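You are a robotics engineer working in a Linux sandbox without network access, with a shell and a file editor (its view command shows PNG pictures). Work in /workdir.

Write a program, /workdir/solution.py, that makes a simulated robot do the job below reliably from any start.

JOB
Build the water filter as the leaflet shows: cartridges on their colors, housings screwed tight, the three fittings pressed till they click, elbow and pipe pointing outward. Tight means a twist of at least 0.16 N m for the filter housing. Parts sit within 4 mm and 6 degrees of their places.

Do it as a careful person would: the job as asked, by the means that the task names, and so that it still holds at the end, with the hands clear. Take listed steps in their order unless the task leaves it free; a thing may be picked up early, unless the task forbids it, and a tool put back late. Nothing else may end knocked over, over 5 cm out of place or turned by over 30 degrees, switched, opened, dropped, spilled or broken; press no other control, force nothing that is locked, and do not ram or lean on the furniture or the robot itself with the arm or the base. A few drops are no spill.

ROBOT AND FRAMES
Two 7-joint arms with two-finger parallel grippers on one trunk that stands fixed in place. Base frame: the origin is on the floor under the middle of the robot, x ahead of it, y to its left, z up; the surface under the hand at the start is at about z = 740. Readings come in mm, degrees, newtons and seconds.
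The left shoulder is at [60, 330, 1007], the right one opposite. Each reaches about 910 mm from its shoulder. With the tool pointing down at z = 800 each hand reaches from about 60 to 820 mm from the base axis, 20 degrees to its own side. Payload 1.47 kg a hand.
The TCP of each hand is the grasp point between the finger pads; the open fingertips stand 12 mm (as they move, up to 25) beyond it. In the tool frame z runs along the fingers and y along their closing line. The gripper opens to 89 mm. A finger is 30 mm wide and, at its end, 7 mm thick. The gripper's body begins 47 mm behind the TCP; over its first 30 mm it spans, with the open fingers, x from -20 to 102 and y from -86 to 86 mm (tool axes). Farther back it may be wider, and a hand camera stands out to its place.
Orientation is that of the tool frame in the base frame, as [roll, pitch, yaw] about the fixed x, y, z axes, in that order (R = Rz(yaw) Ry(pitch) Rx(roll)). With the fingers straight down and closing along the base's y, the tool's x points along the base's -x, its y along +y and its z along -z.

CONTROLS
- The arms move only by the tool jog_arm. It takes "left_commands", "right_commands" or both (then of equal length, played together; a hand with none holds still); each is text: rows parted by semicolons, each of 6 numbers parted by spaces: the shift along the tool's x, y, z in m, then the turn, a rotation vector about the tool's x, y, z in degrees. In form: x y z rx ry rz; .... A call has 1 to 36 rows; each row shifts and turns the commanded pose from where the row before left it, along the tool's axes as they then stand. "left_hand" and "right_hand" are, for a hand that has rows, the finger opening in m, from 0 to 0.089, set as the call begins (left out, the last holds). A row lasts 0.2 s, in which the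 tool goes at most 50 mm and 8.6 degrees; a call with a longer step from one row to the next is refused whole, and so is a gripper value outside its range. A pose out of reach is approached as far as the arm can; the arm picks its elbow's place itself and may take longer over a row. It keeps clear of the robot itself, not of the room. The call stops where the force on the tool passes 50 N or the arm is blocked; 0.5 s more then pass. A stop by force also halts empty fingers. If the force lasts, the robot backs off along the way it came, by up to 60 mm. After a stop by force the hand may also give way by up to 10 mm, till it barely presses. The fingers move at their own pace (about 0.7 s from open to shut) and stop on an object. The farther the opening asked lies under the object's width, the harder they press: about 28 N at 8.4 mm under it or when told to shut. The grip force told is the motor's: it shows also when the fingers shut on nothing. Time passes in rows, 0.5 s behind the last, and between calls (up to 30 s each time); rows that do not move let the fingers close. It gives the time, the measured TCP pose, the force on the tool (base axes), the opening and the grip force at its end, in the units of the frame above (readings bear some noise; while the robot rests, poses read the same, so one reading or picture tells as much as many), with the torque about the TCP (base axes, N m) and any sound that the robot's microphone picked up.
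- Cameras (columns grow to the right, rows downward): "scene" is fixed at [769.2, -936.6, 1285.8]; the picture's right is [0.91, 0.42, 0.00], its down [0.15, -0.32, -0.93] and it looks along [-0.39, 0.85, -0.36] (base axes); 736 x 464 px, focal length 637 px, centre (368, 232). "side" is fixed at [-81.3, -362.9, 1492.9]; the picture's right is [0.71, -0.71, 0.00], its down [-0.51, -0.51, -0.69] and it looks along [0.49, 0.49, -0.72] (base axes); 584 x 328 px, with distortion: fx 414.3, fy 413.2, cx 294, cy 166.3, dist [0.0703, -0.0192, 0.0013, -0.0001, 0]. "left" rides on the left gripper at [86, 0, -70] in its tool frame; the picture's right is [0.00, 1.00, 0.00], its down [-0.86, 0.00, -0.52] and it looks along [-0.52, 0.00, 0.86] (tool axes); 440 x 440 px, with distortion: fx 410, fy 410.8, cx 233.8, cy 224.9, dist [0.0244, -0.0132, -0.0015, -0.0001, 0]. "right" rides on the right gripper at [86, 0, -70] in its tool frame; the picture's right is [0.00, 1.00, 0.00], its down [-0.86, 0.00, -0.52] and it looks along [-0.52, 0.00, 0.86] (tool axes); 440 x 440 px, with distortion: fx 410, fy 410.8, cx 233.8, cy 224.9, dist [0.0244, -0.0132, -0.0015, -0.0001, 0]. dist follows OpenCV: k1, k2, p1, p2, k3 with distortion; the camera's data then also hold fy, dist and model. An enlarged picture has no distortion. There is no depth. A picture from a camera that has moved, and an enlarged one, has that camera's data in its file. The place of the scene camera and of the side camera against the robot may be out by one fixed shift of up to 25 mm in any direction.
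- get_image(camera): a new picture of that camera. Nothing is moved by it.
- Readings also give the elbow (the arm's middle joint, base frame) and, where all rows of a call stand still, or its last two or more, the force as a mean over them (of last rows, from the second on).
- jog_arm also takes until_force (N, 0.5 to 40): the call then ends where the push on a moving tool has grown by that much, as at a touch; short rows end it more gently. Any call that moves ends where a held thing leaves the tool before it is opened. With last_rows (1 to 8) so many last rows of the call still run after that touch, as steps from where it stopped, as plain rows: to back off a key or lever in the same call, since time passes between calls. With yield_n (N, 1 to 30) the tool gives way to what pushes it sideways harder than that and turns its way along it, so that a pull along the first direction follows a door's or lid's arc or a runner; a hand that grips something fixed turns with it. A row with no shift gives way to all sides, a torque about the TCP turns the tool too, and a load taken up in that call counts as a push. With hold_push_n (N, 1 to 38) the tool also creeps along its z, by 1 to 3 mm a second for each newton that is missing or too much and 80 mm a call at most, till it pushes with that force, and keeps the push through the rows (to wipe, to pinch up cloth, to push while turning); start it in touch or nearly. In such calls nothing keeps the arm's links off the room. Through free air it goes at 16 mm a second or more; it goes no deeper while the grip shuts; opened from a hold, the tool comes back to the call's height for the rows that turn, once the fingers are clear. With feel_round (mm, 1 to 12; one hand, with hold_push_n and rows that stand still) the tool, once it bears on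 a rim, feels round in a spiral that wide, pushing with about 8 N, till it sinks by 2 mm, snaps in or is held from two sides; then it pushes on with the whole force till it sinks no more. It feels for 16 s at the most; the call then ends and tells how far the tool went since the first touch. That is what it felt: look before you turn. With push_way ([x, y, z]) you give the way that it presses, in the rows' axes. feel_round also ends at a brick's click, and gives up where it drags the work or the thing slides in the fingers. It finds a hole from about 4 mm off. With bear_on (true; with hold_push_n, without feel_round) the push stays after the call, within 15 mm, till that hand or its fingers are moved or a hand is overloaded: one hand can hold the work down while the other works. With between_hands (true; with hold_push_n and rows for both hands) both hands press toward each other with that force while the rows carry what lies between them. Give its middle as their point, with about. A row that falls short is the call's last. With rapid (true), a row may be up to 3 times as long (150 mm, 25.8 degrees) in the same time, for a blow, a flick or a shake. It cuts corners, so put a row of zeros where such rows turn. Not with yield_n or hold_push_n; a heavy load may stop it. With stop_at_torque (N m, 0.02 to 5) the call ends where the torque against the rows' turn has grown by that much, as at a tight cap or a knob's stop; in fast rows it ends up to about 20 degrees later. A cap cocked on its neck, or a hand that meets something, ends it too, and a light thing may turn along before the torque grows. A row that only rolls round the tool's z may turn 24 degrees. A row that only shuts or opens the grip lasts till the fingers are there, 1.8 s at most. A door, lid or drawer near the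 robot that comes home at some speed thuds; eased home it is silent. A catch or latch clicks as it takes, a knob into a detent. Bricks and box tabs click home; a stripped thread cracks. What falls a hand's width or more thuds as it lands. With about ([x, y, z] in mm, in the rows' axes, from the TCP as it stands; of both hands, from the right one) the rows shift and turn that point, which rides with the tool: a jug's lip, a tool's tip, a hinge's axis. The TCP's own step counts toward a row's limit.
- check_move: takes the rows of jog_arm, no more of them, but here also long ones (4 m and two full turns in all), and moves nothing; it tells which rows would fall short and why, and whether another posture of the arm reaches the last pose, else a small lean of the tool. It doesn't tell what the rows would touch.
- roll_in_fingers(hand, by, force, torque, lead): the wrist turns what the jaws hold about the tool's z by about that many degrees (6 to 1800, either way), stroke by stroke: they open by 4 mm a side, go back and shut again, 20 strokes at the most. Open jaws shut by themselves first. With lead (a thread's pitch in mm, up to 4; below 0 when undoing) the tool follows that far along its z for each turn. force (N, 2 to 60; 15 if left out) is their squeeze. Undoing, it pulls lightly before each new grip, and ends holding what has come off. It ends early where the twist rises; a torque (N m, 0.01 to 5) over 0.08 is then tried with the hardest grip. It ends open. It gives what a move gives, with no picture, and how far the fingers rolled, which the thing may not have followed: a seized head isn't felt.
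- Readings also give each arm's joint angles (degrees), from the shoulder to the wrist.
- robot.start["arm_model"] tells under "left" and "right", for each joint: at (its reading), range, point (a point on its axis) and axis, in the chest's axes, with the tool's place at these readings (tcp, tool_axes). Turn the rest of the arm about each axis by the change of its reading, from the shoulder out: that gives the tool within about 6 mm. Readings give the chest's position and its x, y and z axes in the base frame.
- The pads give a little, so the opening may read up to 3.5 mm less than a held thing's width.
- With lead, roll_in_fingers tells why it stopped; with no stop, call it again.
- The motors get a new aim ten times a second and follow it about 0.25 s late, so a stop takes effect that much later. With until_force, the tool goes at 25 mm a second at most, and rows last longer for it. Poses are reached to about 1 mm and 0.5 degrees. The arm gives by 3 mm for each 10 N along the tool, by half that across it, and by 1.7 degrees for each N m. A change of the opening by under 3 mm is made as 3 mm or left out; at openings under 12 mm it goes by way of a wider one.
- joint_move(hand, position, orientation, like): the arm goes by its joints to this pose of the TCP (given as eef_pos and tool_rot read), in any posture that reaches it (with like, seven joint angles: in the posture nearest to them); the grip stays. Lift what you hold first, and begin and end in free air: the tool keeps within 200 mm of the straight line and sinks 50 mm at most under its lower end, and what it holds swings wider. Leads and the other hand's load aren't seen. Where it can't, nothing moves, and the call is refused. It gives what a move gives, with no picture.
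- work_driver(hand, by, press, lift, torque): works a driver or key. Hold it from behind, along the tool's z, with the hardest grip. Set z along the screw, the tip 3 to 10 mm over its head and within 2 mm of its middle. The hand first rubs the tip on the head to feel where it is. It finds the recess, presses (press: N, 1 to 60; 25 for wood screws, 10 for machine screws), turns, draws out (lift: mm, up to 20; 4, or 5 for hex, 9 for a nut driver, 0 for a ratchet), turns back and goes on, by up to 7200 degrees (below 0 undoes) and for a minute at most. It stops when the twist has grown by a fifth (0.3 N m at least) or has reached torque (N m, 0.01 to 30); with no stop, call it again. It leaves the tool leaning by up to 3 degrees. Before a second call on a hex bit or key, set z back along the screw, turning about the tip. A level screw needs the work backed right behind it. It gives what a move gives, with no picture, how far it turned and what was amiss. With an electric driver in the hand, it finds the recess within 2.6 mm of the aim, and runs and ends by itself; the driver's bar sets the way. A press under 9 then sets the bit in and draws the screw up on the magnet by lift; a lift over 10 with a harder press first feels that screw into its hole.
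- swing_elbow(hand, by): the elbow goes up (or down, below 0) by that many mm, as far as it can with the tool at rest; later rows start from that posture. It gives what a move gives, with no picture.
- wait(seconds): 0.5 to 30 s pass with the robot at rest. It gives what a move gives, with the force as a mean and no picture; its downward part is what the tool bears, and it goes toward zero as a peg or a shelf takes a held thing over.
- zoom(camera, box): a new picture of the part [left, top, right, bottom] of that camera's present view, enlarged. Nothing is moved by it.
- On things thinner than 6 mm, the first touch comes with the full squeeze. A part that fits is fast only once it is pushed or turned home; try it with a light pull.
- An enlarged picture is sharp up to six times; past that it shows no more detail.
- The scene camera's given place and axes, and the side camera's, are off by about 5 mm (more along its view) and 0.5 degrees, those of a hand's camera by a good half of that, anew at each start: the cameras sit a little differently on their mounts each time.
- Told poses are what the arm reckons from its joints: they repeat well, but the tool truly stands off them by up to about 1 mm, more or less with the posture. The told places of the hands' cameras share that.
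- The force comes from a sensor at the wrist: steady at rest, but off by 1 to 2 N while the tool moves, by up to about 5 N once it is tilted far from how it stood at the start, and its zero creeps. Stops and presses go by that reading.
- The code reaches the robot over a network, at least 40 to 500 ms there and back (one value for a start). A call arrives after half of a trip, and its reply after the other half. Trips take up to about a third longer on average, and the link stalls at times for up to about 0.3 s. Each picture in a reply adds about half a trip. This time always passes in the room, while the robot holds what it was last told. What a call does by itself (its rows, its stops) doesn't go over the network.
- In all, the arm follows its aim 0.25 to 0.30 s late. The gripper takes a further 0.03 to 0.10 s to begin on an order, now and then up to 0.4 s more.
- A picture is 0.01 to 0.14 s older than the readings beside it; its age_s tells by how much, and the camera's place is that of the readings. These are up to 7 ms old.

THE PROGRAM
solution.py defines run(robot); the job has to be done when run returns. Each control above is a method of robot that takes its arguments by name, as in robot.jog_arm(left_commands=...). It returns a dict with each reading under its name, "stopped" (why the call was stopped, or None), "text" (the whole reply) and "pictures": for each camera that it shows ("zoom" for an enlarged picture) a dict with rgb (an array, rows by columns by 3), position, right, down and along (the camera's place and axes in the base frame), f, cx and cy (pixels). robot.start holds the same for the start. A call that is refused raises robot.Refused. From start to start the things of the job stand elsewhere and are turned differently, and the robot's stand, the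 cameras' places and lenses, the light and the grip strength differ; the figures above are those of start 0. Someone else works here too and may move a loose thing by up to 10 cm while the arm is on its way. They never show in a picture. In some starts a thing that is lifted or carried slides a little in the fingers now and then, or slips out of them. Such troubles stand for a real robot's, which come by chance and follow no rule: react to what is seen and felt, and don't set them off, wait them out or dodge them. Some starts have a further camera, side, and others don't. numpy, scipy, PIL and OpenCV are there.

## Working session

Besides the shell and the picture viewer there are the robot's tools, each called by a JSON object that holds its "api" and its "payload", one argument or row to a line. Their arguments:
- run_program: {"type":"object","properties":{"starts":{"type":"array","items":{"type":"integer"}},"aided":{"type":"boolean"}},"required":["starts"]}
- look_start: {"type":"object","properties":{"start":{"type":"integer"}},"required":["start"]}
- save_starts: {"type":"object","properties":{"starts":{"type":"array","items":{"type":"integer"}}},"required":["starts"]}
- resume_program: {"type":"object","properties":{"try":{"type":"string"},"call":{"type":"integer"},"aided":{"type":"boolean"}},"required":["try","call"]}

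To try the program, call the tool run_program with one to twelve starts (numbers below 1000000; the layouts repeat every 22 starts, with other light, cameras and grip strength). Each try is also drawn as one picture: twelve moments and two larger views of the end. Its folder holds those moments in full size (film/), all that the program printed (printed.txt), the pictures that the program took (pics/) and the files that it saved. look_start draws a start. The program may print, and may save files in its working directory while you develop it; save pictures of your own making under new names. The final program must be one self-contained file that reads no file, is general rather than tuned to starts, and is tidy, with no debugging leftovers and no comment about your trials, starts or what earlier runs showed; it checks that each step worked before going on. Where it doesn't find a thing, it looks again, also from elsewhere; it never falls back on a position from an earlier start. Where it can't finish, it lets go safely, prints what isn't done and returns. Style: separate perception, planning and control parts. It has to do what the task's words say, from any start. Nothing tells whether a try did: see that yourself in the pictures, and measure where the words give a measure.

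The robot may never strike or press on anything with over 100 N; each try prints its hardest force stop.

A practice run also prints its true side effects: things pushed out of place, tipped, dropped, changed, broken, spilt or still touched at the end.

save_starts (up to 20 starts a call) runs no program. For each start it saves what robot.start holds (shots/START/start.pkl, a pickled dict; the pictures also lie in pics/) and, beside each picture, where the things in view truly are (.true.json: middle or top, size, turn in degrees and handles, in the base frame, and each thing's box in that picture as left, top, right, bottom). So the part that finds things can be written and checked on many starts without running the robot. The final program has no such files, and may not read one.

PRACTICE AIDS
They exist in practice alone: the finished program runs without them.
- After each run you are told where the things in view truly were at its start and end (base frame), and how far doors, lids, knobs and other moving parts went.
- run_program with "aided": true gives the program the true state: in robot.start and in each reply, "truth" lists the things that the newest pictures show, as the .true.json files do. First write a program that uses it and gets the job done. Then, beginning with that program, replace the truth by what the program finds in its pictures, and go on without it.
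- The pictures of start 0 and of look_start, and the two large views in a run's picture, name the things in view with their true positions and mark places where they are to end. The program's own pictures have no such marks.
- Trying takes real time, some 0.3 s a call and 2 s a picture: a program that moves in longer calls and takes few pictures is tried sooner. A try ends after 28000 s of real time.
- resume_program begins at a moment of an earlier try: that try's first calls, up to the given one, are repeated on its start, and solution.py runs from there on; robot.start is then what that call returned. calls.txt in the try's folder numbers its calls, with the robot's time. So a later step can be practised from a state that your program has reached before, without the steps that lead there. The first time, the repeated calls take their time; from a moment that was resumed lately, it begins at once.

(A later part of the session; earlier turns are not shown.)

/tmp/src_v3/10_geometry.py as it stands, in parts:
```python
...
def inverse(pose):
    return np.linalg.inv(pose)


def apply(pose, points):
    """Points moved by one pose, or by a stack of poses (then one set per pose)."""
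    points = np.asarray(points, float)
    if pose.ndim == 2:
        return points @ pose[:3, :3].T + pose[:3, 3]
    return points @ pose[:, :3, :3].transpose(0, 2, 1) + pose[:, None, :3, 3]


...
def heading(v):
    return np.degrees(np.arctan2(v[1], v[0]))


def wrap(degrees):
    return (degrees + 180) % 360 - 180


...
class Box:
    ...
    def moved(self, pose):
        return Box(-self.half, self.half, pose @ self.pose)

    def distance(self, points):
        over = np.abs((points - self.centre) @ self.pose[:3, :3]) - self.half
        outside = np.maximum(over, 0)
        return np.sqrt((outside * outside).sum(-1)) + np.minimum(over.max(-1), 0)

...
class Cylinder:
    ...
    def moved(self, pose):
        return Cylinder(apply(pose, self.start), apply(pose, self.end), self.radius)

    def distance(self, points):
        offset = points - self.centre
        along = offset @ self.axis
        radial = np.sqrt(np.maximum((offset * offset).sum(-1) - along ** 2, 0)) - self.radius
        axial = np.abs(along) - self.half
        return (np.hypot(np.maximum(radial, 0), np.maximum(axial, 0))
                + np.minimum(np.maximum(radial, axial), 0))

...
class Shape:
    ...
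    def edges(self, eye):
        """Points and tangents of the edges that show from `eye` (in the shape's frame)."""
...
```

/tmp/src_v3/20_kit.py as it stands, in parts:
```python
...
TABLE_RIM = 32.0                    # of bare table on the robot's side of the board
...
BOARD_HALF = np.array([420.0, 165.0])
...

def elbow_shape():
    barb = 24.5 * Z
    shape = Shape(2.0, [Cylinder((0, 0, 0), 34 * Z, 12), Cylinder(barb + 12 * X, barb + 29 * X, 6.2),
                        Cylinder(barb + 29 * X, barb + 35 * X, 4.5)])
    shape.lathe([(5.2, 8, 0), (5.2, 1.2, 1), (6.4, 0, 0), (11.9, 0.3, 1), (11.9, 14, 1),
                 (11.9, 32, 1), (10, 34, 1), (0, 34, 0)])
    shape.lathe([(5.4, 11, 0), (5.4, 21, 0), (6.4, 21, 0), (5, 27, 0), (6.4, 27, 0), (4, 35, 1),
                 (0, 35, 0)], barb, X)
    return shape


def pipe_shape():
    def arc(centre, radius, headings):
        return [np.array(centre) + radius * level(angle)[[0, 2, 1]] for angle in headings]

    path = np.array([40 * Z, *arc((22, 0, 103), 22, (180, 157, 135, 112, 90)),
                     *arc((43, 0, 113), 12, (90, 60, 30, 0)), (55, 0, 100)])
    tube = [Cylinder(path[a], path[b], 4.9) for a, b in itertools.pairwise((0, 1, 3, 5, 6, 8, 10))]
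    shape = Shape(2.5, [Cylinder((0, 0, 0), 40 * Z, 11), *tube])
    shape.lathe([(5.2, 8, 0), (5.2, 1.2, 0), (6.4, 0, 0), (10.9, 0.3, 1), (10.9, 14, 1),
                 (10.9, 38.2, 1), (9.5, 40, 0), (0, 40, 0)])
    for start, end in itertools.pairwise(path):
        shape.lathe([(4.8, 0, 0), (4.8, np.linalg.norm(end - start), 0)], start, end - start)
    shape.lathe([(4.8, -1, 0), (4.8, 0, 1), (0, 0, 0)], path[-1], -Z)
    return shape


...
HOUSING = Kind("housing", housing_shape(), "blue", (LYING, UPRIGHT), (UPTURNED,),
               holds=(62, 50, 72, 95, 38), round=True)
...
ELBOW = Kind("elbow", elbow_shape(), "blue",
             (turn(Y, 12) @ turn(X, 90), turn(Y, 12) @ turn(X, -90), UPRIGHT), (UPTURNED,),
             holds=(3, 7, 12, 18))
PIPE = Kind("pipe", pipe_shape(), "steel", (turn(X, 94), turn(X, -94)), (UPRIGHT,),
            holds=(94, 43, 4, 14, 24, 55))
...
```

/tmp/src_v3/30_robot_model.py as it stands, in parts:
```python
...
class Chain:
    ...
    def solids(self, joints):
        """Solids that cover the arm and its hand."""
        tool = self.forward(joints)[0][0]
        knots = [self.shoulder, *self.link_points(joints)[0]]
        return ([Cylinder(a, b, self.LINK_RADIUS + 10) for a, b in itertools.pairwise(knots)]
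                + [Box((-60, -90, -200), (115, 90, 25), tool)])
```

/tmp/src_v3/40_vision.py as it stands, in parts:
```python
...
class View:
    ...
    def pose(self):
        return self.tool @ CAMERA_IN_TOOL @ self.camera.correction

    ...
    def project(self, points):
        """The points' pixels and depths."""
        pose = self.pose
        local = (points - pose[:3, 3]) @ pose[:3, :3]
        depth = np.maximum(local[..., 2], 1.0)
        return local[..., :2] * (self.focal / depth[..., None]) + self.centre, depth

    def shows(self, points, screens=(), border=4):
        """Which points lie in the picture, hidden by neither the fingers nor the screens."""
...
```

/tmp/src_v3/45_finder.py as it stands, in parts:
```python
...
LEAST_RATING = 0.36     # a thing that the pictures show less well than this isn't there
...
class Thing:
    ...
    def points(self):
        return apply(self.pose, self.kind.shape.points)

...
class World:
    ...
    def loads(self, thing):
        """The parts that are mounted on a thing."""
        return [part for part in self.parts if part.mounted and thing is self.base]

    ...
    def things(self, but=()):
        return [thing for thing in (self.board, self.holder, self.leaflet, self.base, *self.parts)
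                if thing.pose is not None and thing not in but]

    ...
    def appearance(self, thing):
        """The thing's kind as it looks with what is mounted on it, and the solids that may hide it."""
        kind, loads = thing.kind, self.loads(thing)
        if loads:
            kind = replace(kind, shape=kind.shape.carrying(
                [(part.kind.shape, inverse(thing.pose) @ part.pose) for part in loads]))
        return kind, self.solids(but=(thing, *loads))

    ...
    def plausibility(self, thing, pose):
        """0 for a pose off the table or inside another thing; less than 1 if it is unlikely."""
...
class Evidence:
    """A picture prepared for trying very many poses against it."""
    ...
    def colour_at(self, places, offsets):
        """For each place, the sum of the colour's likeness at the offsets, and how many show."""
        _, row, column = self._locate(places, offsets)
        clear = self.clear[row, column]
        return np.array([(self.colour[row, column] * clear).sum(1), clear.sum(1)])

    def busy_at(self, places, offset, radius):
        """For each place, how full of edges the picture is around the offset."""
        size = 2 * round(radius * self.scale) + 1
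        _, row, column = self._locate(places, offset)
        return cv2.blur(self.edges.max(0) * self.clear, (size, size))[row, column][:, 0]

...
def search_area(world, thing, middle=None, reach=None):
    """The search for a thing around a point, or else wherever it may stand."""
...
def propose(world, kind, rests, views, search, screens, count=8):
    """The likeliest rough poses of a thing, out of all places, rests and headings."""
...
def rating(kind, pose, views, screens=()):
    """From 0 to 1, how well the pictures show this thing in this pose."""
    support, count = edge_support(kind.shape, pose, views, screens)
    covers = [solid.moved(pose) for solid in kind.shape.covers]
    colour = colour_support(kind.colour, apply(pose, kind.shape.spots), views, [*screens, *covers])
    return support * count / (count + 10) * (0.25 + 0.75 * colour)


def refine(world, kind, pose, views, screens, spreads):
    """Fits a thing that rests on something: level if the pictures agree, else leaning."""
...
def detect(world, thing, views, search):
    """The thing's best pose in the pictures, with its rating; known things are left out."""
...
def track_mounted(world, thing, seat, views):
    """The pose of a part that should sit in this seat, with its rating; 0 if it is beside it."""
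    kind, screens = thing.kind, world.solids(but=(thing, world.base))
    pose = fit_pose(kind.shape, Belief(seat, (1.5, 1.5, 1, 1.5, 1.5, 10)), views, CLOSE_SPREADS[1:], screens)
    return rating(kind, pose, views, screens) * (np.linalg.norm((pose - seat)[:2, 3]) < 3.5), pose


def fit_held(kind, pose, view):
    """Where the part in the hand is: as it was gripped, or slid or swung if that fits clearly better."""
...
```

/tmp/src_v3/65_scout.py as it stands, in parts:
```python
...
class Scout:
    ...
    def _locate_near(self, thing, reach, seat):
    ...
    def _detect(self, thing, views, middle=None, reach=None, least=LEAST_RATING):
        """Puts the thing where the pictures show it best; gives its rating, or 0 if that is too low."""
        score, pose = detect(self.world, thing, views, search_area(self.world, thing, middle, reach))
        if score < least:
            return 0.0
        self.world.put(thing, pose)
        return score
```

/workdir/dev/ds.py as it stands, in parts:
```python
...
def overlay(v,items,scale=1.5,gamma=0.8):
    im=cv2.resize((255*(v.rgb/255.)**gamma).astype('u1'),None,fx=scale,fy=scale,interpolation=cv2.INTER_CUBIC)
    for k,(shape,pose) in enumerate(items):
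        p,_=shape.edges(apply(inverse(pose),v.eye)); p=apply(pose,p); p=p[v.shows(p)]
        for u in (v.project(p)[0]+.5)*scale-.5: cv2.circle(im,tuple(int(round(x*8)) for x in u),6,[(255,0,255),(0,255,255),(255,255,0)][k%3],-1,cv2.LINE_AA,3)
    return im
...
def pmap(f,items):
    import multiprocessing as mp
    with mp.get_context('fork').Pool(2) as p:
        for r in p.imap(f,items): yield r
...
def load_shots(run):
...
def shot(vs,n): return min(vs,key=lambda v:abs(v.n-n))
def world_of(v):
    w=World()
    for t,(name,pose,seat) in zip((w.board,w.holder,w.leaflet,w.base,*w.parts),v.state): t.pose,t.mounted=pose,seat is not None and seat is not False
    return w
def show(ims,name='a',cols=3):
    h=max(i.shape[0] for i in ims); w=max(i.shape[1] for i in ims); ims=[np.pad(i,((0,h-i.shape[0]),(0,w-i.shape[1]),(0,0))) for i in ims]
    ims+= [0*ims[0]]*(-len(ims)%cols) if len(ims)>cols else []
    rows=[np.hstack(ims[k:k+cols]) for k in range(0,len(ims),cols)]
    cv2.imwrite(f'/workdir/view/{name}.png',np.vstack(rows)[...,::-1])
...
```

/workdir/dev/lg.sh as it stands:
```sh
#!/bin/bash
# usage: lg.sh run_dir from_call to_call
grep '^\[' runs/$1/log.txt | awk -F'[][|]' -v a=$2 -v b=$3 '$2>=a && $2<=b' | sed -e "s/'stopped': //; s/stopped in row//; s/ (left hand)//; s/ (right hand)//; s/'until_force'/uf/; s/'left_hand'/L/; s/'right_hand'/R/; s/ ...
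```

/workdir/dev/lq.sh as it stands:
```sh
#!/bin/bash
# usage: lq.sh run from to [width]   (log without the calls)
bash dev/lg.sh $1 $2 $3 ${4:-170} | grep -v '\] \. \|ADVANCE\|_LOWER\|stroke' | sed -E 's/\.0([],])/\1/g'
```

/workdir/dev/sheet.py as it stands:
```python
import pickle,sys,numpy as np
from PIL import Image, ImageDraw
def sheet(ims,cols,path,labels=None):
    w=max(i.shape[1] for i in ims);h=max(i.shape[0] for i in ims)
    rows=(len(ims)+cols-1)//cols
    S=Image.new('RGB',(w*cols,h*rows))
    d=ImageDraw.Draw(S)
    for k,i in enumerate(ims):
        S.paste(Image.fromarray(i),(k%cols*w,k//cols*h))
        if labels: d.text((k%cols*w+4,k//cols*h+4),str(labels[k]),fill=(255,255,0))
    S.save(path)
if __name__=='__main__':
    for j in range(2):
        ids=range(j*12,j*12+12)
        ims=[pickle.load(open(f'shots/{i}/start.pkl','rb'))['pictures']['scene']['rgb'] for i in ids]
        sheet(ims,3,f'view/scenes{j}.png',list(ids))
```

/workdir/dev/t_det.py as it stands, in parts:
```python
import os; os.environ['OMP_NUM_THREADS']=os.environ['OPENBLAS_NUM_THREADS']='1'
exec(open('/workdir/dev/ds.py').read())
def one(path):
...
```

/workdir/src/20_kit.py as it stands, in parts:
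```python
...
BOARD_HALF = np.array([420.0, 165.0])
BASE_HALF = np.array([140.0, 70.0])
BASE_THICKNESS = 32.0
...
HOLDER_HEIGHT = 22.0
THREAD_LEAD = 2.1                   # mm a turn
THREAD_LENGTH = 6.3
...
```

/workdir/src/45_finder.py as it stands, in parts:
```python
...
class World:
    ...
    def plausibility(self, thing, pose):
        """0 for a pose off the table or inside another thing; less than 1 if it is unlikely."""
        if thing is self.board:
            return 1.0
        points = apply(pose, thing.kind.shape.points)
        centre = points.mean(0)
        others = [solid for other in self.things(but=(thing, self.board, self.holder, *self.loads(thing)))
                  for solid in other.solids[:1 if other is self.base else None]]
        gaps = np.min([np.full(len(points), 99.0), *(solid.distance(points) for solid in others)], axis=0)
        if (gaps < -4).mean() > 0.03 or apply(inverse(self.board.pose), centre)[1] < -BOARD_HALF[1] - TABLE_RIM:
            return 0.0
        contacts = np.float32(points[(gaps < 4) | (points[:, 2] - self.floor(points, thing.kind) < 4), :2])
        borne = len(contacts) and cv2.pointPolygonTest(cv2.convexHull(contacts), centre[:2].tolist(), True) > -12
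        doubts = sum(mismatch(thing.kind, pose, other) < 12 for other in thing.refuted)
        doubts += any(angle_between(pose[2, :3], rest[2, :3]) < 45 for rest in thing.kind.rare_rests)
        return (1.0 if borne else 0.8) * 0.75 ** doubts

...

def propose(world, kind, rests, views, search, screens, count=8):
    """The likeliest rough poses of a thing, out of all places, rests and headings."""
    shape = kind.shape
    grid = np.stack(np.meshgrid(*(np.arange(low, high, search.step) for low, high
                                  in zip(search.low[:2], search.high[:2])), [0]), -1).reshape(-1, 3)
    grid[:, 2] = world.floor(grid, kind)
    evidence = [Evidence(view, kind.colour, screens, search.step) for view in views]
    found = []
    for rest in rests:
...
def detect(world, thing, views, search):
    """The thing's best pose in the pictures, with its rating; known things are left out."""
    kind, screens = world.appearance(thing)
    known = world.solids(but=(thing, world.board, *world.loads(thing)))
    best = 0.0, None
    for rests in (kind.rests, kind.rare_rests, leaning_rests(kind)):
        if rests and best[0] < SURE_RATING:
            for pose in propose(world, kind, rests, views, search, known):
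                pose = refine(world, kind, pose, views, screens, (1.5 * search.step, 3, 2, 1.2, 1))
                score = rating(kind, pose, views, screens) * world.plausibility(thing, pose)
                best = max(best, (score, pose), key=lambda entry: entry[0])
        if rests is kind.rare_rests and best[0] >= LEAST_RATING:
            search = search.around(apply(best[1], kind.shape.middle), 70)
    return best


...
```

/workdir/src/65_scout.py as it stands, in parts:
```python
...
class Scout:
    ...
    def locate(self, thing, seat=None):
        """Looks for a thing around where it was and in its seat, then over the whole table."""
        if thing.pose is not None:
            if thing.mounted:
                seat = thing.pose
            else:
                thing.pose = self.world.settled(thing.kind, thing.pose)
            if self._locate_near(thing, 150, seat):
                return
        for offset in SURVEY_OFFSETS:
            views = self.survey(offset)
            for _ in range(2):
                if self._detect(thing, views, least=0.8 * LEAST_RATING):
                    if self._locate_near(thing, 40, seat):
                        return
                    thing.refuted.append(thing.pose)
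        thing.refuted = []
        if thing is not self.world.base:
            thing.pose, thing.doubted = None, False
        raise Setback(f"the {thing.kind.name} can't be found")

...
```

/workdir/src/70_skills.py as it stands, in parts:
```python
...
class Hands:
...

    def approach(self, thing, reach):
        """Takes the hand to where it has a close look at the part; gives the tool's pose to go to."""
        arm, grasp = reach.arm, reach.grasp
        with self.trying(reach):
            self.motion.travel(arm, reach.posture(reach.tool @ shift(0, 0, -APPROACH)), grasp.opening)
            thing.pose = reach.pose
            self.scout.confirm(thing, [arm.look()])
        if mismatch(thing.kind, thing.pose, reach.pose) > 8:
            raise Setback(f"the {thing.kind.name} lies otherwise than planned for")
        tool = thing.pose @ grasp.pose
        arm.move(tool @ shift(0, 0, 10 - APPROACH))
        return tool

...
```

View /workdir/view/a.png

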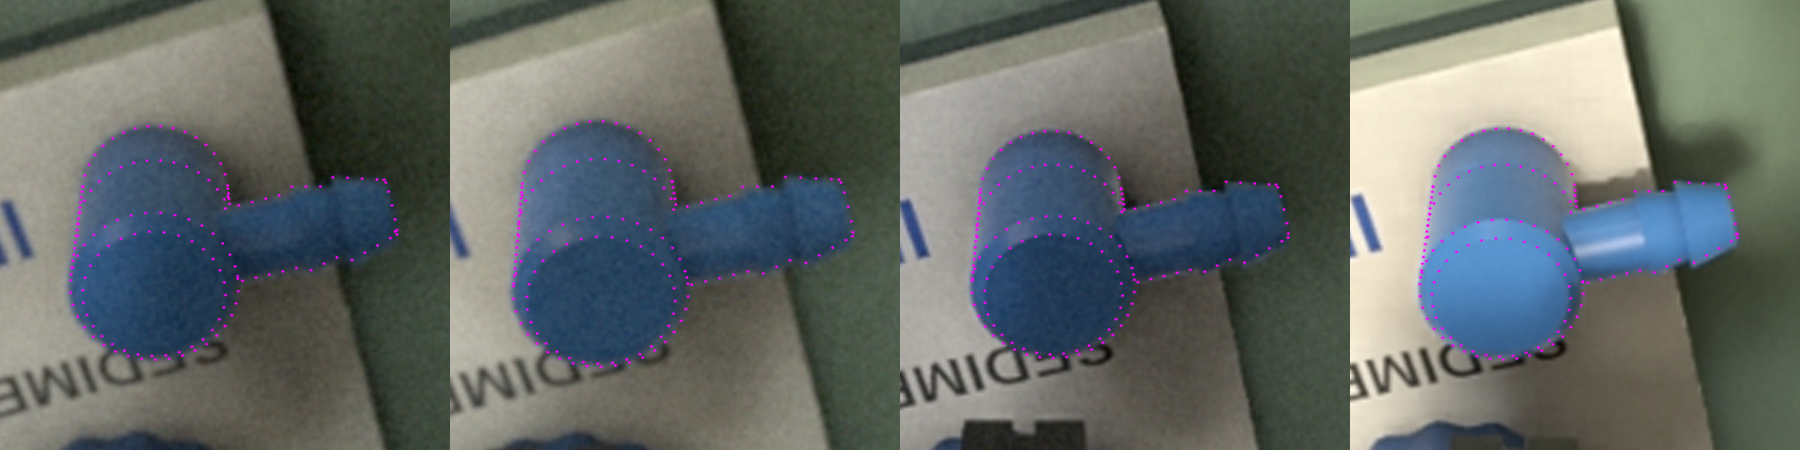

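```bash
cd /workdir && cat > /tmp/c.py <<'E'
import os,inspect
exec(open('/workdir/dev/ds.py').read())
src=open('/workdir/src/20_kit.py').read(); src=src[src.index('def elbow_shape'):src.index('def pipe_shape')]
data=[]
for r in sorted(glob.glob('/workdir/runs/01[456]_*')):
    for v in load_shots(os.path.basename(r)):
        if v.tag not in('press','align','approach','place') or v.load is not None: continue
        w=world_of(v); e=[p for p in w.parts if p.kind is ELBOW][0]
        t=[t for t in v.truth or [] if 'elbow' in t['name']]
        if e.mounted and t and np.linalg.norm(v.eye-e.middle)<230 and v.shows(e.points).mean()>.9 and abs(wrap(heading(e.pose[:3,0])-t[0]['yaw']-180))<8: data.append((v,w,e,t[0]))
print(len(data))
for h in (23,24,24.5,25,25.5,26,26.5):
    exec(src.replace('24.5',str(h))); ELBOW.shape=elbow_shape(); E=[];R=[]
    for v,w,e,t in data:
        r,p=track_mounted(w,e,e.pose,[v]); E.append(wrap(heading(p[:3,0])-t['yaw']-180)); R.append(r)
    print(h,f'{np.mean(E):.2f} rms {np.sqrt(np.mean(np.square(E))):.2f} max {np.abs(E).max():.1f} rating {np.mean(R):.3f}')
E
python3 /tmp/c.py
```

```text
71
23 0.28 rms 1.55 max 5.4 rating 0.701
24 0.63 rms 0.97 max 3.4 rating 0.706
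24.5 0.70 rms 1.26 max 2.6 rating 0.706
25 0.77 rms 1.93 max 5.4 rating 0.704
25.5 0.85 rms 2.64 max 7.5 rating 0.700
26 1.02 rms 3.30 max 9.4 rating 0.693
26.5 1.17 rms 3.95 max 10.6 rating 0.687
```

```bash
cd /workdir && sed -i 's/barb = 24.5 \* Z/barb = 24.1 * Z/' src/20_kit.py && cat > /tmp/v.py <<'E'
exec(open('/workdir/dev/ds.py').read())
vs=load_shots('016_start75'); w=world_of(shot(vs,100)); pipe=w.parts[-1]; print(pipe.middle)
sv=[v for v in vs if v.n<=26]
kind,screens=w.appearance(pipe)
print(rating(kind,pipe.pose,sv,screens),w.plausibility(pipe,pipe.pose),[ (v.n,round(v.shows(pipe.points,screens).mean(),2),round(v.shows(pipe.points).mean(),2)) for v in vs if v.n<90])
ims=[overlay(v,[(t.kind.shape,t.pose) for t in w.things()],1.1) for v in vs if v.n<60 and v.shows(pipe.points,border=-60).any()]
show(ims[:4],cols=4)
E
python3 /tmp/v.py
```

```text
[ 697.1 -311.4  761. ]
0.40566841723628416 1.0 [(4, np.float64(0.0), np.float64(0.0)), (7, np.float64(0.1), np.float64(0.14)), (10, np.float64(0.98), np.float64(1.0)), (13, np.float64(0.0), np.float64(0.0)), (17, np.float64(0.0), np.float64(0.0)), (20, np.float64(0.0), np.float64(0.0)), (23, np.float64(0.0), np.float64(0.0)), (26, np.float64(0.0), np.float64(0.0)), (29, np.float64(0.02), np.float64(0.02)), (32, np.float64(0.08), np.float64(0.16)), (36, np.float64(0.0), np.float64(0.0)), (39, np.float64(0.1), np.float64(0.15)), (42, np.float64(0.98), np.float64(1.0)), (45, np.float64(0.0), np.float64(0.0)), (49, np.float64(0.0), np.float64(0.0)), (52, np.float64(0.0), np.float64(0.0)), (55, np.float64(0.0), np.float64(0.0)), (58, np.float64(0.0), np.float64(0.0)), (62, np.float64(0.0), np.float64(0.0)), (65, np.float64(0.0), np.float64(0.0)), (68, np.float64(0.93), np.float64(1.0)), (71, np.float64(0.0), np.float64(0.0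)), (75, np.float64(0.0), np.float64(0.0)), (79, np.float64(0.0), np.float64(0.0)), (82, np.float64(0.0), np.float64(0.0)), (85, np.float64(0.0), np.float64(0.0)), (89, np.float64(1.0), np.float64(1.0))]
```

View /workdir/view/a.png

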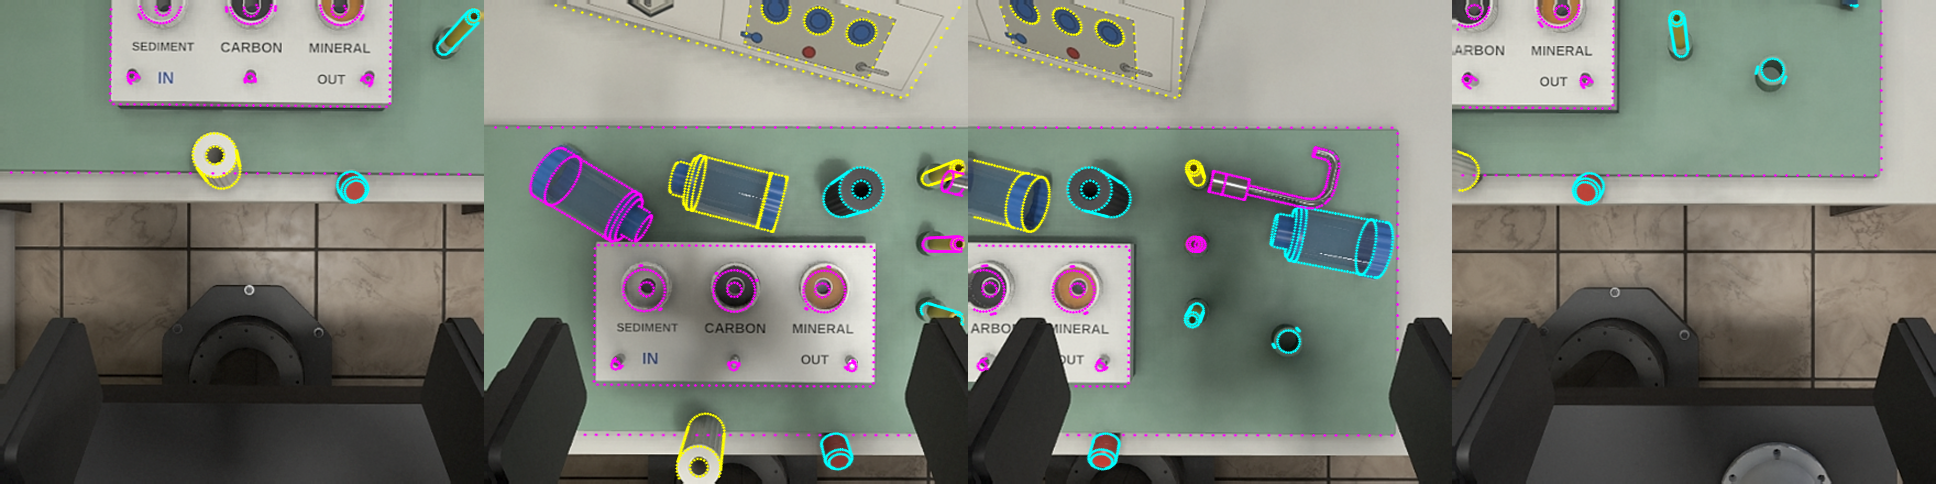

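```bash
cd /workdir && cat > /tmp/v.py <<'E'
exec(open('/workdir/dev/ds.py').read())
vs=load_shots('016_start75'); w=world_of(shot(vs,100)); pipe=w.parts[-1]; true=pipe.pose
v=shot(vs,10); known=w.solids(but=(pipe,w.board)); ev=Evidence(v,'steel',known,3)
shape=PIPE.shape; key=min(shape.spots,key=lambda s:np.linalg.norm(s-shape.middle)); print(key,shape.middle)
K=apply(true,key); g=np.array([[K[0]+dx,K[1]+dy,K[2]] for dx in (-6,-3,0,3,6) for dy in (-6,-3,0,3,6)])
print(ev.colour_at(g,np.zeros((1,3))).round(2).reshape(2,5,5)*10, ev.busy_at(g,np.zeros((1,3)),15).reshape(5,5)*10)
c=v.project(K)[0].astype(int); crop=lambda im:cv2.resize(im[c[1]-60:c[1]+60,c[0]-80:c[0]+80],None,fx=3,fy=3,interpolation=0)
g3=lambda a:np.dstack([(255*a).astype('u1')]*3)
show([crop(v.rgb),crop(g3(ev.colour)),crop(g3(ev.clear*ev.edges.max(0)))])
E
python3 /tmp/v.py
```

```text
[ 2.5  1.5 62.1] [24.2  0.2 65. ]
[[[ 7.7  4.2  2.   2.   2. ]
  [10.  10.  10.   9.3  7.7]
  [10.  10.  10.  10.  10. ]
  [ 6.9  9.6 10.  10.  10. ]
  [ 2.   2.   2.   3.5  5.4]]

 [[10.  10.  10.  10.  10. ]
  [10.  10.  10.  10.  10. ]
  [10.  10.  10.  10.  10. ]
  [10.  10.  10.  10.  10. ]
  [10.  10.  10.  10.  10. ]]] [[5.2 5.2 5.2 5.2 5.2]
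 [5.1 5.1 5.2 5.2 5.3]
 [5.  5.1 5.2 5.3 5.4]
 [5.  5.1 5.3 5.4 5.5]
 [4.8 5.  5.2 5.3 5.5]]
```

View /workdir/view/a.png

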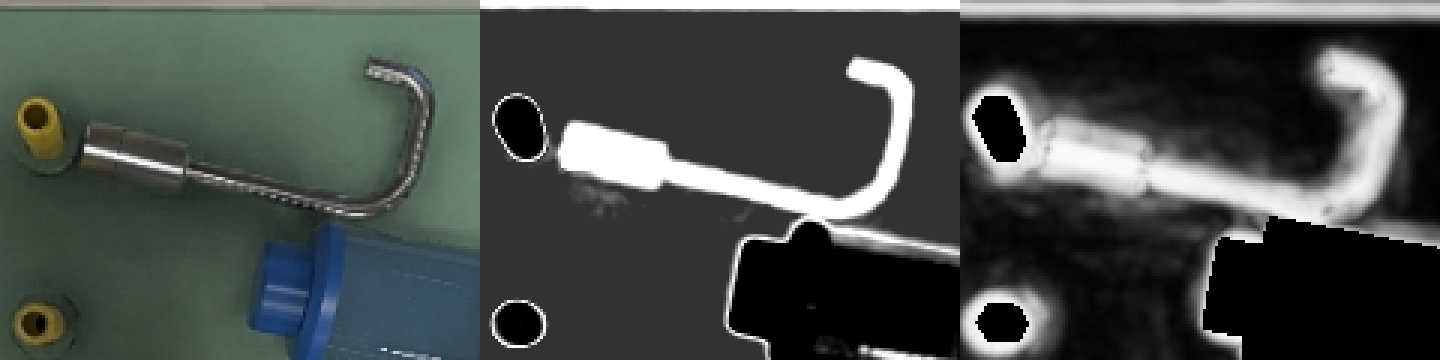

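```bash
cd /workdir && cat > /tmp/v.py <<'E'
exec(open('/workdir/dev/ds.py').read())
vs=load_shots('016_start75'); w=world_of(shot(vs,30)); pipe=w.parts[-1]; print(pipe.pose, w.board.pose[:3,3], w.leaflet.pose[:3,3])
sv=[v for v in vs if v.n<=26]
kind,screens=w.appearance(pipe); known=w.solids(but=(pipe,w.board))
for p0 in propose(w,kind,kind.rests,sv,search_area(w,pipe),known,count=30):
    p=refine(w,kind,p0,sv,screens,(4.5,3,2,1.2,1)); print(apply(p0,kind.shape.middle),round(w.plausibility(pipe,p0),2),'->',round(rating(kind,p,sv,screens),2),w.plausibility(pipe,p))
E
python3 /tmp/v.py
```

```text
None [581.6 -22.9 752. ] [834.5  -4.1 740. ]
[362.8 265.1 749. ] 0.0 -> 0.24 0.0
[359.9 262.9 749. ] 0.0 -> 0.24 0.0
[360.7 254.6 749. ] 0.0 -> 0.27 0.0
[359.9 380.1 749. ] 0.0 -> 0.2 0.0
[360.7 266.6 749. ] 0.0 -> 0.26 0.0
[359.9 242.1 749. ] 0.0 -> 0.25 0.0
[360.8 244.4 749. ] 0.0 -> 0.26 0.0
[362.7 242.9 749. ] 0.0 -> 0.24 0.0
[360.7 122.6 749. ] 0.0 -> 0.24 0.0
[360.8 106.4 749. ] 0.0 -> 0.3 0.0
[362.7 377.9 749. ] 0.0 -> 0.23 0.0
[360.7 389.6 749. ] 0.0 -> 0.24 0.0
[362.9 271.9 749. ] 0.0 -> 0.23 0.0
[360.8 382.4 749. ] 0.0 -> 0.24 0.0
[359.9 235.9 749. ] 0.0 -> 0.25 0.0
[360.7 308.6 749. ] 0.0 -> 0.24 0.0
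[ 699.4 -313.4  761. ] 1.0 -> 0.45 1.0
[393.  293.3 749. ] 0.0 -> 0.29 0.0
[403.3 348.1 749. ] 1.0 -> 0.19 0.0
[403.2 245.1 749. ] 1.0 -> 0.24 0.8
[388.4 338.9 749. ] 0.0 -> 0.27 0.0
[403.4 370.3 749. ] 1.0 -> 0.17 1.0
[ 700.9 -310.9  761. ] 1.0 -> 0.39 1.0
[411.3 356.8 749. ] 1.0 -> 0.18 0.8
[406.4 250.3 749. ] 1.0 -> 0.19 0.0
[403.3 360.1 749. ] 1.0 -> 0.19 0.0
[406.2 353.3 749. ] 1.0 -> 0.22 0.0
[380.5 288.7 749. ] 0.0 -> 0.27 0.0
[411.3 245.8 749. ] 1.0 -> 0.22 0.0
[395.2 335.4 749. ] 0.0 -> 0.26 0.0
```

```bash
cd /workdir && cat > /tmp/e.py <<'E'
import sys; sys.path.insert(0,'/workdir/dev'); from ed import *
sub('20','''BASE_HALF =''','''OFF_TABLE = Box((-800, -800, -13), (800, -BOARD_HALF[1] - TABLE_RIM, -12))     # in the board's frame
BASE_HALF =''')
sub('20','''THREAD_LEAD = 2.1 ''','''HOUSING_BORE = Cylinder(-Z, 85 * Z, 25)
THREAD_LEAD = 2.1 ''')
sub('45','screens, count=8):','screens, count=16):')
sub('45','''    known = world.solids(but=(thing, world.board, *world.loads(thing)))
''','''    known = world.solids(but=(thing, world.board, *world.loads(thing)))
    known += [] if thing is world.board else [OFF_TABLE.moved(world.board.pose)]
''')
cut('45','''        centre = points.mean(0)
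        others''','''        contacts =''','''        centre, others = points.mean(0), self.things(but=(thing, self.board, self.holder, *self.loads(thing)))
        gaps = np.min([np.full(len(points), 99.0), *(solid.distance(points) for other in others
                                                     for solid in other.solids[:1 if other is self.base else None])], 0)
        inside = gaps < -4
        for housing in (other for other in others if other.kind is HOUSING):
            inside &= HOUSING_BORE.moved(housing.pose).distance(points) > 0
        if inside.mean() > 0.03 or apply(inverse(self.board.pose), centre)[1] < -BOARD_HALF[1] - TABLE_RIM:
            return 0.0
''')
sub('65','''                if self._detect(thing, views, least=0.8 * LEAST_RATING):
                    if self._locate_near(thing, 40, seat):
                        return
                    thing.refuted.append(thing.pose)
''','''                if not self._detect(thing, views, least=0.8 * LEAST_RATING):
                    break
                if self._locate_near(thing, 40, seat):
                    return
                thing.refuted.append(thing.pose)
''')
E
python3 /tmp/e.py; cat > /tmp/v.py <<'E'
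exec(open('/workdir/dev/ds.py').read())
def one(job):
    run,n,k=job
    vs=load_shots(run); w=world_of(shot(vs,n)); th=w.parts[k]; old=th.pose; sv=[v for v in vs if v.n<=26]; t0=time.time()
    r,p=detect(w,th,sv,search_area(w,th)); return run,k,round(r,2),apply(p,th.kind.shape.middle),p[:3,2].round(2).tolist(),None if old is None else old[:3,2].round(2).tolist(),round(time.time()-t0)
for r in pmap(one,[('016_start75',30,11),('016_start74',30,0),('016_start74',30,1),('016_start74',30,2),('016_start73',30,11),('016_start68',30,11)]): print(r)
E
python3 /tmp/v.py; grep -m14 detect runs/016_start74/log.txt | head -16 | cut -c1-120;  bash dev/lq.sh 016_start74 27 40
```

```text
('016_start75', 11, 0.45, array([ 701.3, -311.9,  761. ]), [-0.24, -0.97, -0.07], None, 14)
('016_start74', 0, 0.76, array([512.7, 553.2, 780.5]), [-0.26, 0.97, -0.0], [-0.26, 0.97, -0.0], 2)
('016_start74', 1, 0.74, array([412.8, -35.5, 780.5]), [-0.38, 0.92, 0.0], [-0.38, 0.92, 0.0], 4)
('016_start74', 2, 0.74, array([542.4, 462.8, 780.5]), [-0.46, 0.89, 0.0], [0.47, -0.88, -0.0], 3)
('016_start73', 11, 0.45, array([ 337.4, -264.9,  761. ]), [-0.02, -1.0, -0.07], [-0.02, -1.0, -0.07], 17)
('016_start68', 11, 0.4, array([ 639. , -250.4,  760.9]), [-0.95, -0.3, -0.07], [-0.95, -0.3, -0.07], 18)
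[26|35]   detect board 0.57 (array([530.9, 160.4, 754. ]), [-0.0, 0.0, 1.0]) 3s
[26|35]   detect leaflet 0.59 (array([836.7, 200.3, 872.6]), [0.0, 0.0, 1.0]) 2s
[26|35]   detect base 0.72 (array([586.6, 185.2, 774.5]), [0.0, -0.0, 1.0]) 7s
[26|35]   detect housing 0.75 (array([512.7, 553.2, 780.5]), [1.0, 0.0, -0.0]) 4s
[26|35]   detect housing 0.74 (array([412.8, -35.5, 780.5]), [1.0, 0.0, 0.0]) 4s
[26|35]   detect housing 0.47 (array([544.3, 458.9, 780.5]), [1.0, -0.0, -0.0]) 10s
[26|35]   detect riser 0.75 (array([571.9, -44.8, 786. ]), [0.0, 0.0, 1.0]) 2s
[26|35]   detect riser 0.71 (array([501.6, -45.3, 786. ]), [-0.0, 0.0, 1.0]) 2s
[26|35]   detect riser 0.69 (array([641.5, -44.1, 786. ]), [-0.0, 0.0, 1.0]) 2s
[26|35]   detect knob 0.52 (array([347.1, 107. , 752. ]), [-0.0, -0.0, 1.0]) 2s
[26|35]   detect elbow 0.76 (array([433.9, 538.2, 761.4]), [-0.21, -0.98, -0.0]) 3s
[26|35]   detect orange cartridge 0.73 (array([760.3, 469.4, 760. ]), [1.0, -0.0, 0.0]) 2s
[26|35]   detect black cartridge 0.53 (array([371.9, 236.5, 792. ]), [0.0, -0.0, 1.0]) 3s
[26|35]   detect white cartridge 0.70 (array([388.1, 467. , 792. ]), [0.0, 0.0, 1.0]) 4s
[32|70] track base 0.84 [587.8 185.2 774.5] d[1.3 0. 0. ] r[0. -0. 0.6] true[587, 185, 774] tilt0 yaw-62.0
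[32|70] colours ('white', 'black', 'orange')
[32|70] LOCATE housing
[38|77] detect housing 0.51 (array([543.7, 459.6, 781. ]), [1, -0.03, -0.04]) 1s
[38|77] CARRY riser cost 0.6
[38|77] APPROACH left tilt0 w14 h67 play7.0 c0.0 at[571.9 -44.9 819. ] z[0, 0, -1] q[36 41 0 83 0 56 -32]
```

```bash
cd /workdir && python3 dev/t_track.py '01[56]_*' pipe | grep -v pipeM; python3 dev/t_held.py '01[56]_*' pipe
```

```text
15_3:462 pipe r0.61 d[2.4 2.1 -1.6] r[4.4 3.7 1.6] err [-1.3 1.9 0. ] tilt 94/94
15_3:465 pipe r0.62 d[0.1 -0.4 -0. ] r[-0. 0. -0.] err [-1.1 1.5 0. ] tilt 94/94
15_4:484 pipe r0.49 d[2.8 -2.7 -2.2] r[3.5 -8.1 1.6] err [0.5 -1.7 0.9] tilt 94/94
15_5:517 pipe r0.63 d[0.1 -1.2 -1.4] r[-6.1 -8.8 1.5] err [-0.7 -1.8 0. ] tilt 94/94
15_5:521 pipe r0.63 d[0.4 -0. 0. ] r[-0. 0. -0.1] err [-0.3 -1.8 0. ] tilt 94/94
15_6:485 pipe r0.59 d[2.5 -0.7 2.9] r[-0.5 11.9 -2.1] err [2.8 -1.4 2.9] tilt 94/94
15_6:488 pipe r0.53 d[-0.3 0.2 -2.9] r[0.5 -11.8 2.2] err [2.5 -1.2 0. ] tilt 94/94
15_6:491 pipe r0.53 d[0.1 0.1 -0. ] r[0. 0. -0.] err [2.6 -1.1 0. ] tilt 94/94
16_66:457 pipe r0.51 d[0.3 -1.4 0.4] r[-3.7 -19.5 3.7] err [1.5 0.8 -0.1] tilt 94/101
16_66:462 pipe r0.51 d[-1.3 -1.6 0.3] r[-0. 0. 0.5] err [0.3 -0.8 0.2] tilt 94/101
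16_67:452 pipe r0.60 d[0.7 0.8 0.1] r[-0.1 0. 0.4] err [-0.3 -1.6 0.1] tilt 94/94
16_68:508 pipe r0.41 d[-0.9 0.5 5.2] r[-11. 3.7 0.1] err [-1. 0.7 3.2] tilt 89/90
16_68:511 pipe r0.43 d[0.7 0.5 -0.9] r[-6.3 -3.1 0.3] err [-0.3 1.2 2.3] tilt 91/90
16_73:538 pipe r0.57 d[-2.1 0.5 -0. ] r[-0.1 -0. 1.7] err [-1.5 0.6 -0. ] tilt 94/93
16_74:535 pipe r0.48 d[2.1 1.3 -2.9] r[-3.5 -1.4 -0.8] err [-0.6 1.2 3. ] tilt 90/87
16_74:539 pipe r0.67 d[-0.2 -0.2 -2.8] r[-5.2 1.4 0.6] err [-0.8 1. 0.2] tilt 86/87
16_74:575 pipe r0.71 d[0.2 -0.1 -0.2] r[2.4 -3. -0.1] err [-0.6 0.8 -0. ] tilt 87/87
16_75:512 pipe r0.41 d[2.3 0.8 -0. ] r[0.1 -0. 0.4] err [2.4 0.4 0. ] tilt 94/94
16_75:530 pipe r0.66 d[-1.6 -0.8 -0.5] r[-0.6 3.8 1.3] err [-0.5 0.5 0.1] tilt 102/102
t3:474 pipe s0.73>0.80 d[0.3 0.3 0.3] r[-0.5  0.1  0.3] err [-2.3  1.2  0.2]>[-2.   1.5  0.5] tilt 0/1
t4:494 pipe s0.35>0.68 d[ 1.3 -1.  -0.4] r[ 2.8 -2.6 -0.9] err [-2.7  2.7 -1. ]>[-1.3  1.8 -1.4] tilt 3/3
t5:530 pipe s0.65>0.67 d[-0.2  0.3 -0.3] r[ 0.8 -0.4 -0.4] err [-0.8  1.1  0.6]>[-1.1  1.4  0.3] tilt 1/0
t6:500 pipe s0.61>0.76 d[-0.5 -0.5  0.3] r[ 1.2 -0.4  0.6] err [-1.  -0.   2.7]>[-1.6 -0.5  3.1] tilt 1/1
66:472 pipe s0.54>0.76 d[0.7 0.  7.9] r[-0.  -9.7 -0.2] err [-1.3  0.6 -2.5]>[-0.6  0.6  5.4] tilt 10/11
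67:462 pipe s0.56>0.70 d[0.7 0.4 0.1] r[-0.1  1.3  0.4] err [0.2 0.5 1. ]>[0.9 0.9 1.1] tilt 1/1
68:522 pipe s0.73>0.77 d[-0.2 -0.1 -0.2] r[ 0.3 -0.6  0.2] err [ 2.9 -1.6 -1.4]>[ 2.8 -1.7 -1.6] tilt 1/1
73:547 pipe s0.67>0.76 d[-0.5  1.2  3.6] r[-1.1  1.9  0.8] err [-0.1  1.3  0.2]>[-0.6  2.5  3.8] tilt 1/0
73:554 pipe s0.73>0.77 d[-4.9  0.4  5.6] r[-0.1  0.1 -0.2] err [-1.3  2.3  4.1]>[-6.3  2.6  9.7] tilt 0/2
74:585 pipe s0.81>0.83 d[-0.1  0.  -0.3] r[-1.   0.1  0.1] err [-0.5  0.7 -0.1]>[-0.5  0.7 -0.4] tilt 0/0
75:540 pipe s0.67>0.72 d[0.2 0.4 0.1] r[ 0.2 -0.1  0.1] err [-0.8  0.6  0.8]>[-0.6  1.   0.8] tilt 0/1
```

```bash
cd /workdir && cat > /tmp/v.py <<'E'
exec(open('/workdir/dev/ds.py').read())
ims=[]
for run,n in (('016_start73',547),('016_start73',554),('016_start66',472)):
    v=shot(load_shots(run),n); w=world_of(v); p=w.parts[-1]; f=fit_held(PIPE,p.pose,v)
    ims.append(overlay(v,[(PIPE.shape,p.pose),(PIPE.shape,f)],1.45))
show(ims)
E
python3 /tmp/v.py;  bash dev/lg.sh 016_start73 547 561 170
```

```text
[547|1317] held pipe 0.76 [414.7 -37.3 895.9] in tool d[-0.5 1.2 3.6] r[-1.1 1.9 0.8] true[414.0, -34.0, 899.0] tilt0 yaw59.0
[547|1317] track base 0.63 [448.1 58.3 774.5] d[-1.2 -0.6 -0. ] r[0. -0. 0.1] true[448.0, 59.0, 774.0] tilt0 yaw-90.0
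[547|1317] _LOWER 
[548|1319] . jog_ {} [383. -44.5 900.1] F [-0.6 0.5 -0.7] M [-0.07, -0.04, 0.01] o 9.9 {}
[550|1324] . jog_ {uf: 6} [382.2 -44.5 868.4] F [-0.8 0.2 0.3] M [-0.04, -0.05, 0.03] o 9.9 {" 13: TOUCH on the row's line, as far along as the tool got"}
[551|1326] lowered False missing 9.0
[552|1328] . jog_ {} [383.2 -44.4 907.7] F [-0.4 0.2 -0.8] M [-0.04, -0.05, 0.01] o 9.9 {}
[554|1330] held pipe 0.77 [414.4 -36.3 890.6] in tool d[-4.9 0.4 5.6] r[-0.1 0.1 -0.2] true[414.0, -33.0, 902.0] tilt2 yaw59.0
[554|1330] track base 0.64 [448. 58.4 774.5] d[-0.1 0.1 -0. ] r[0. -0. 0.] true[448.0, 59.0, 774.0] tilt0 yaw-90.0
[554|1330] _LOWER 
[555|1332] . jog_ {} [381.6 -44.1 902.8] F [-0.6 0.2 -0.4] M [-0.02, -0.02, 0.04] o 9.9 {}
[557|1337] . jog_ {uf: 6} [382.5 -44.7 869. ] F [-0.5 0.2 -0.6] M [-0.06, -0.08, 0.03] o 9.9 {}
[557|1337] lowered True missing 2.3
[558|1338] . jog_ {R: 0.024} [382.5 -44.7 869. ] F [-0.5 0.2 -0.4] M [-0.05, -0.08, 0.02] o 23.9 {}
[559|1341] . jog_ {} [346.8 -24.7 912.5] F [-0.7 -0.1 -0.5] M [-0.03, -0.11, 0.04] o 23.9 {}
[561|1342] mounted pipe 0.52 [413.1 -35. 849.7] d[-0.5 0.9 -0.2] r[0.1 -0.3 2.4] head60.9 true[413.0, -34.0, 851.0] tilt0 yaw63.0
[561|1342] ADVANCE pipe
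[561|1342] ALIGN pipe
[561|1342] APPROACH right tilt0 w10 h119 play7.0 c0.3 at[401.3 -56.3 903.6] z[0.0, 0.0, -1.0] q[39 -2 0 130 0 51 158]
```

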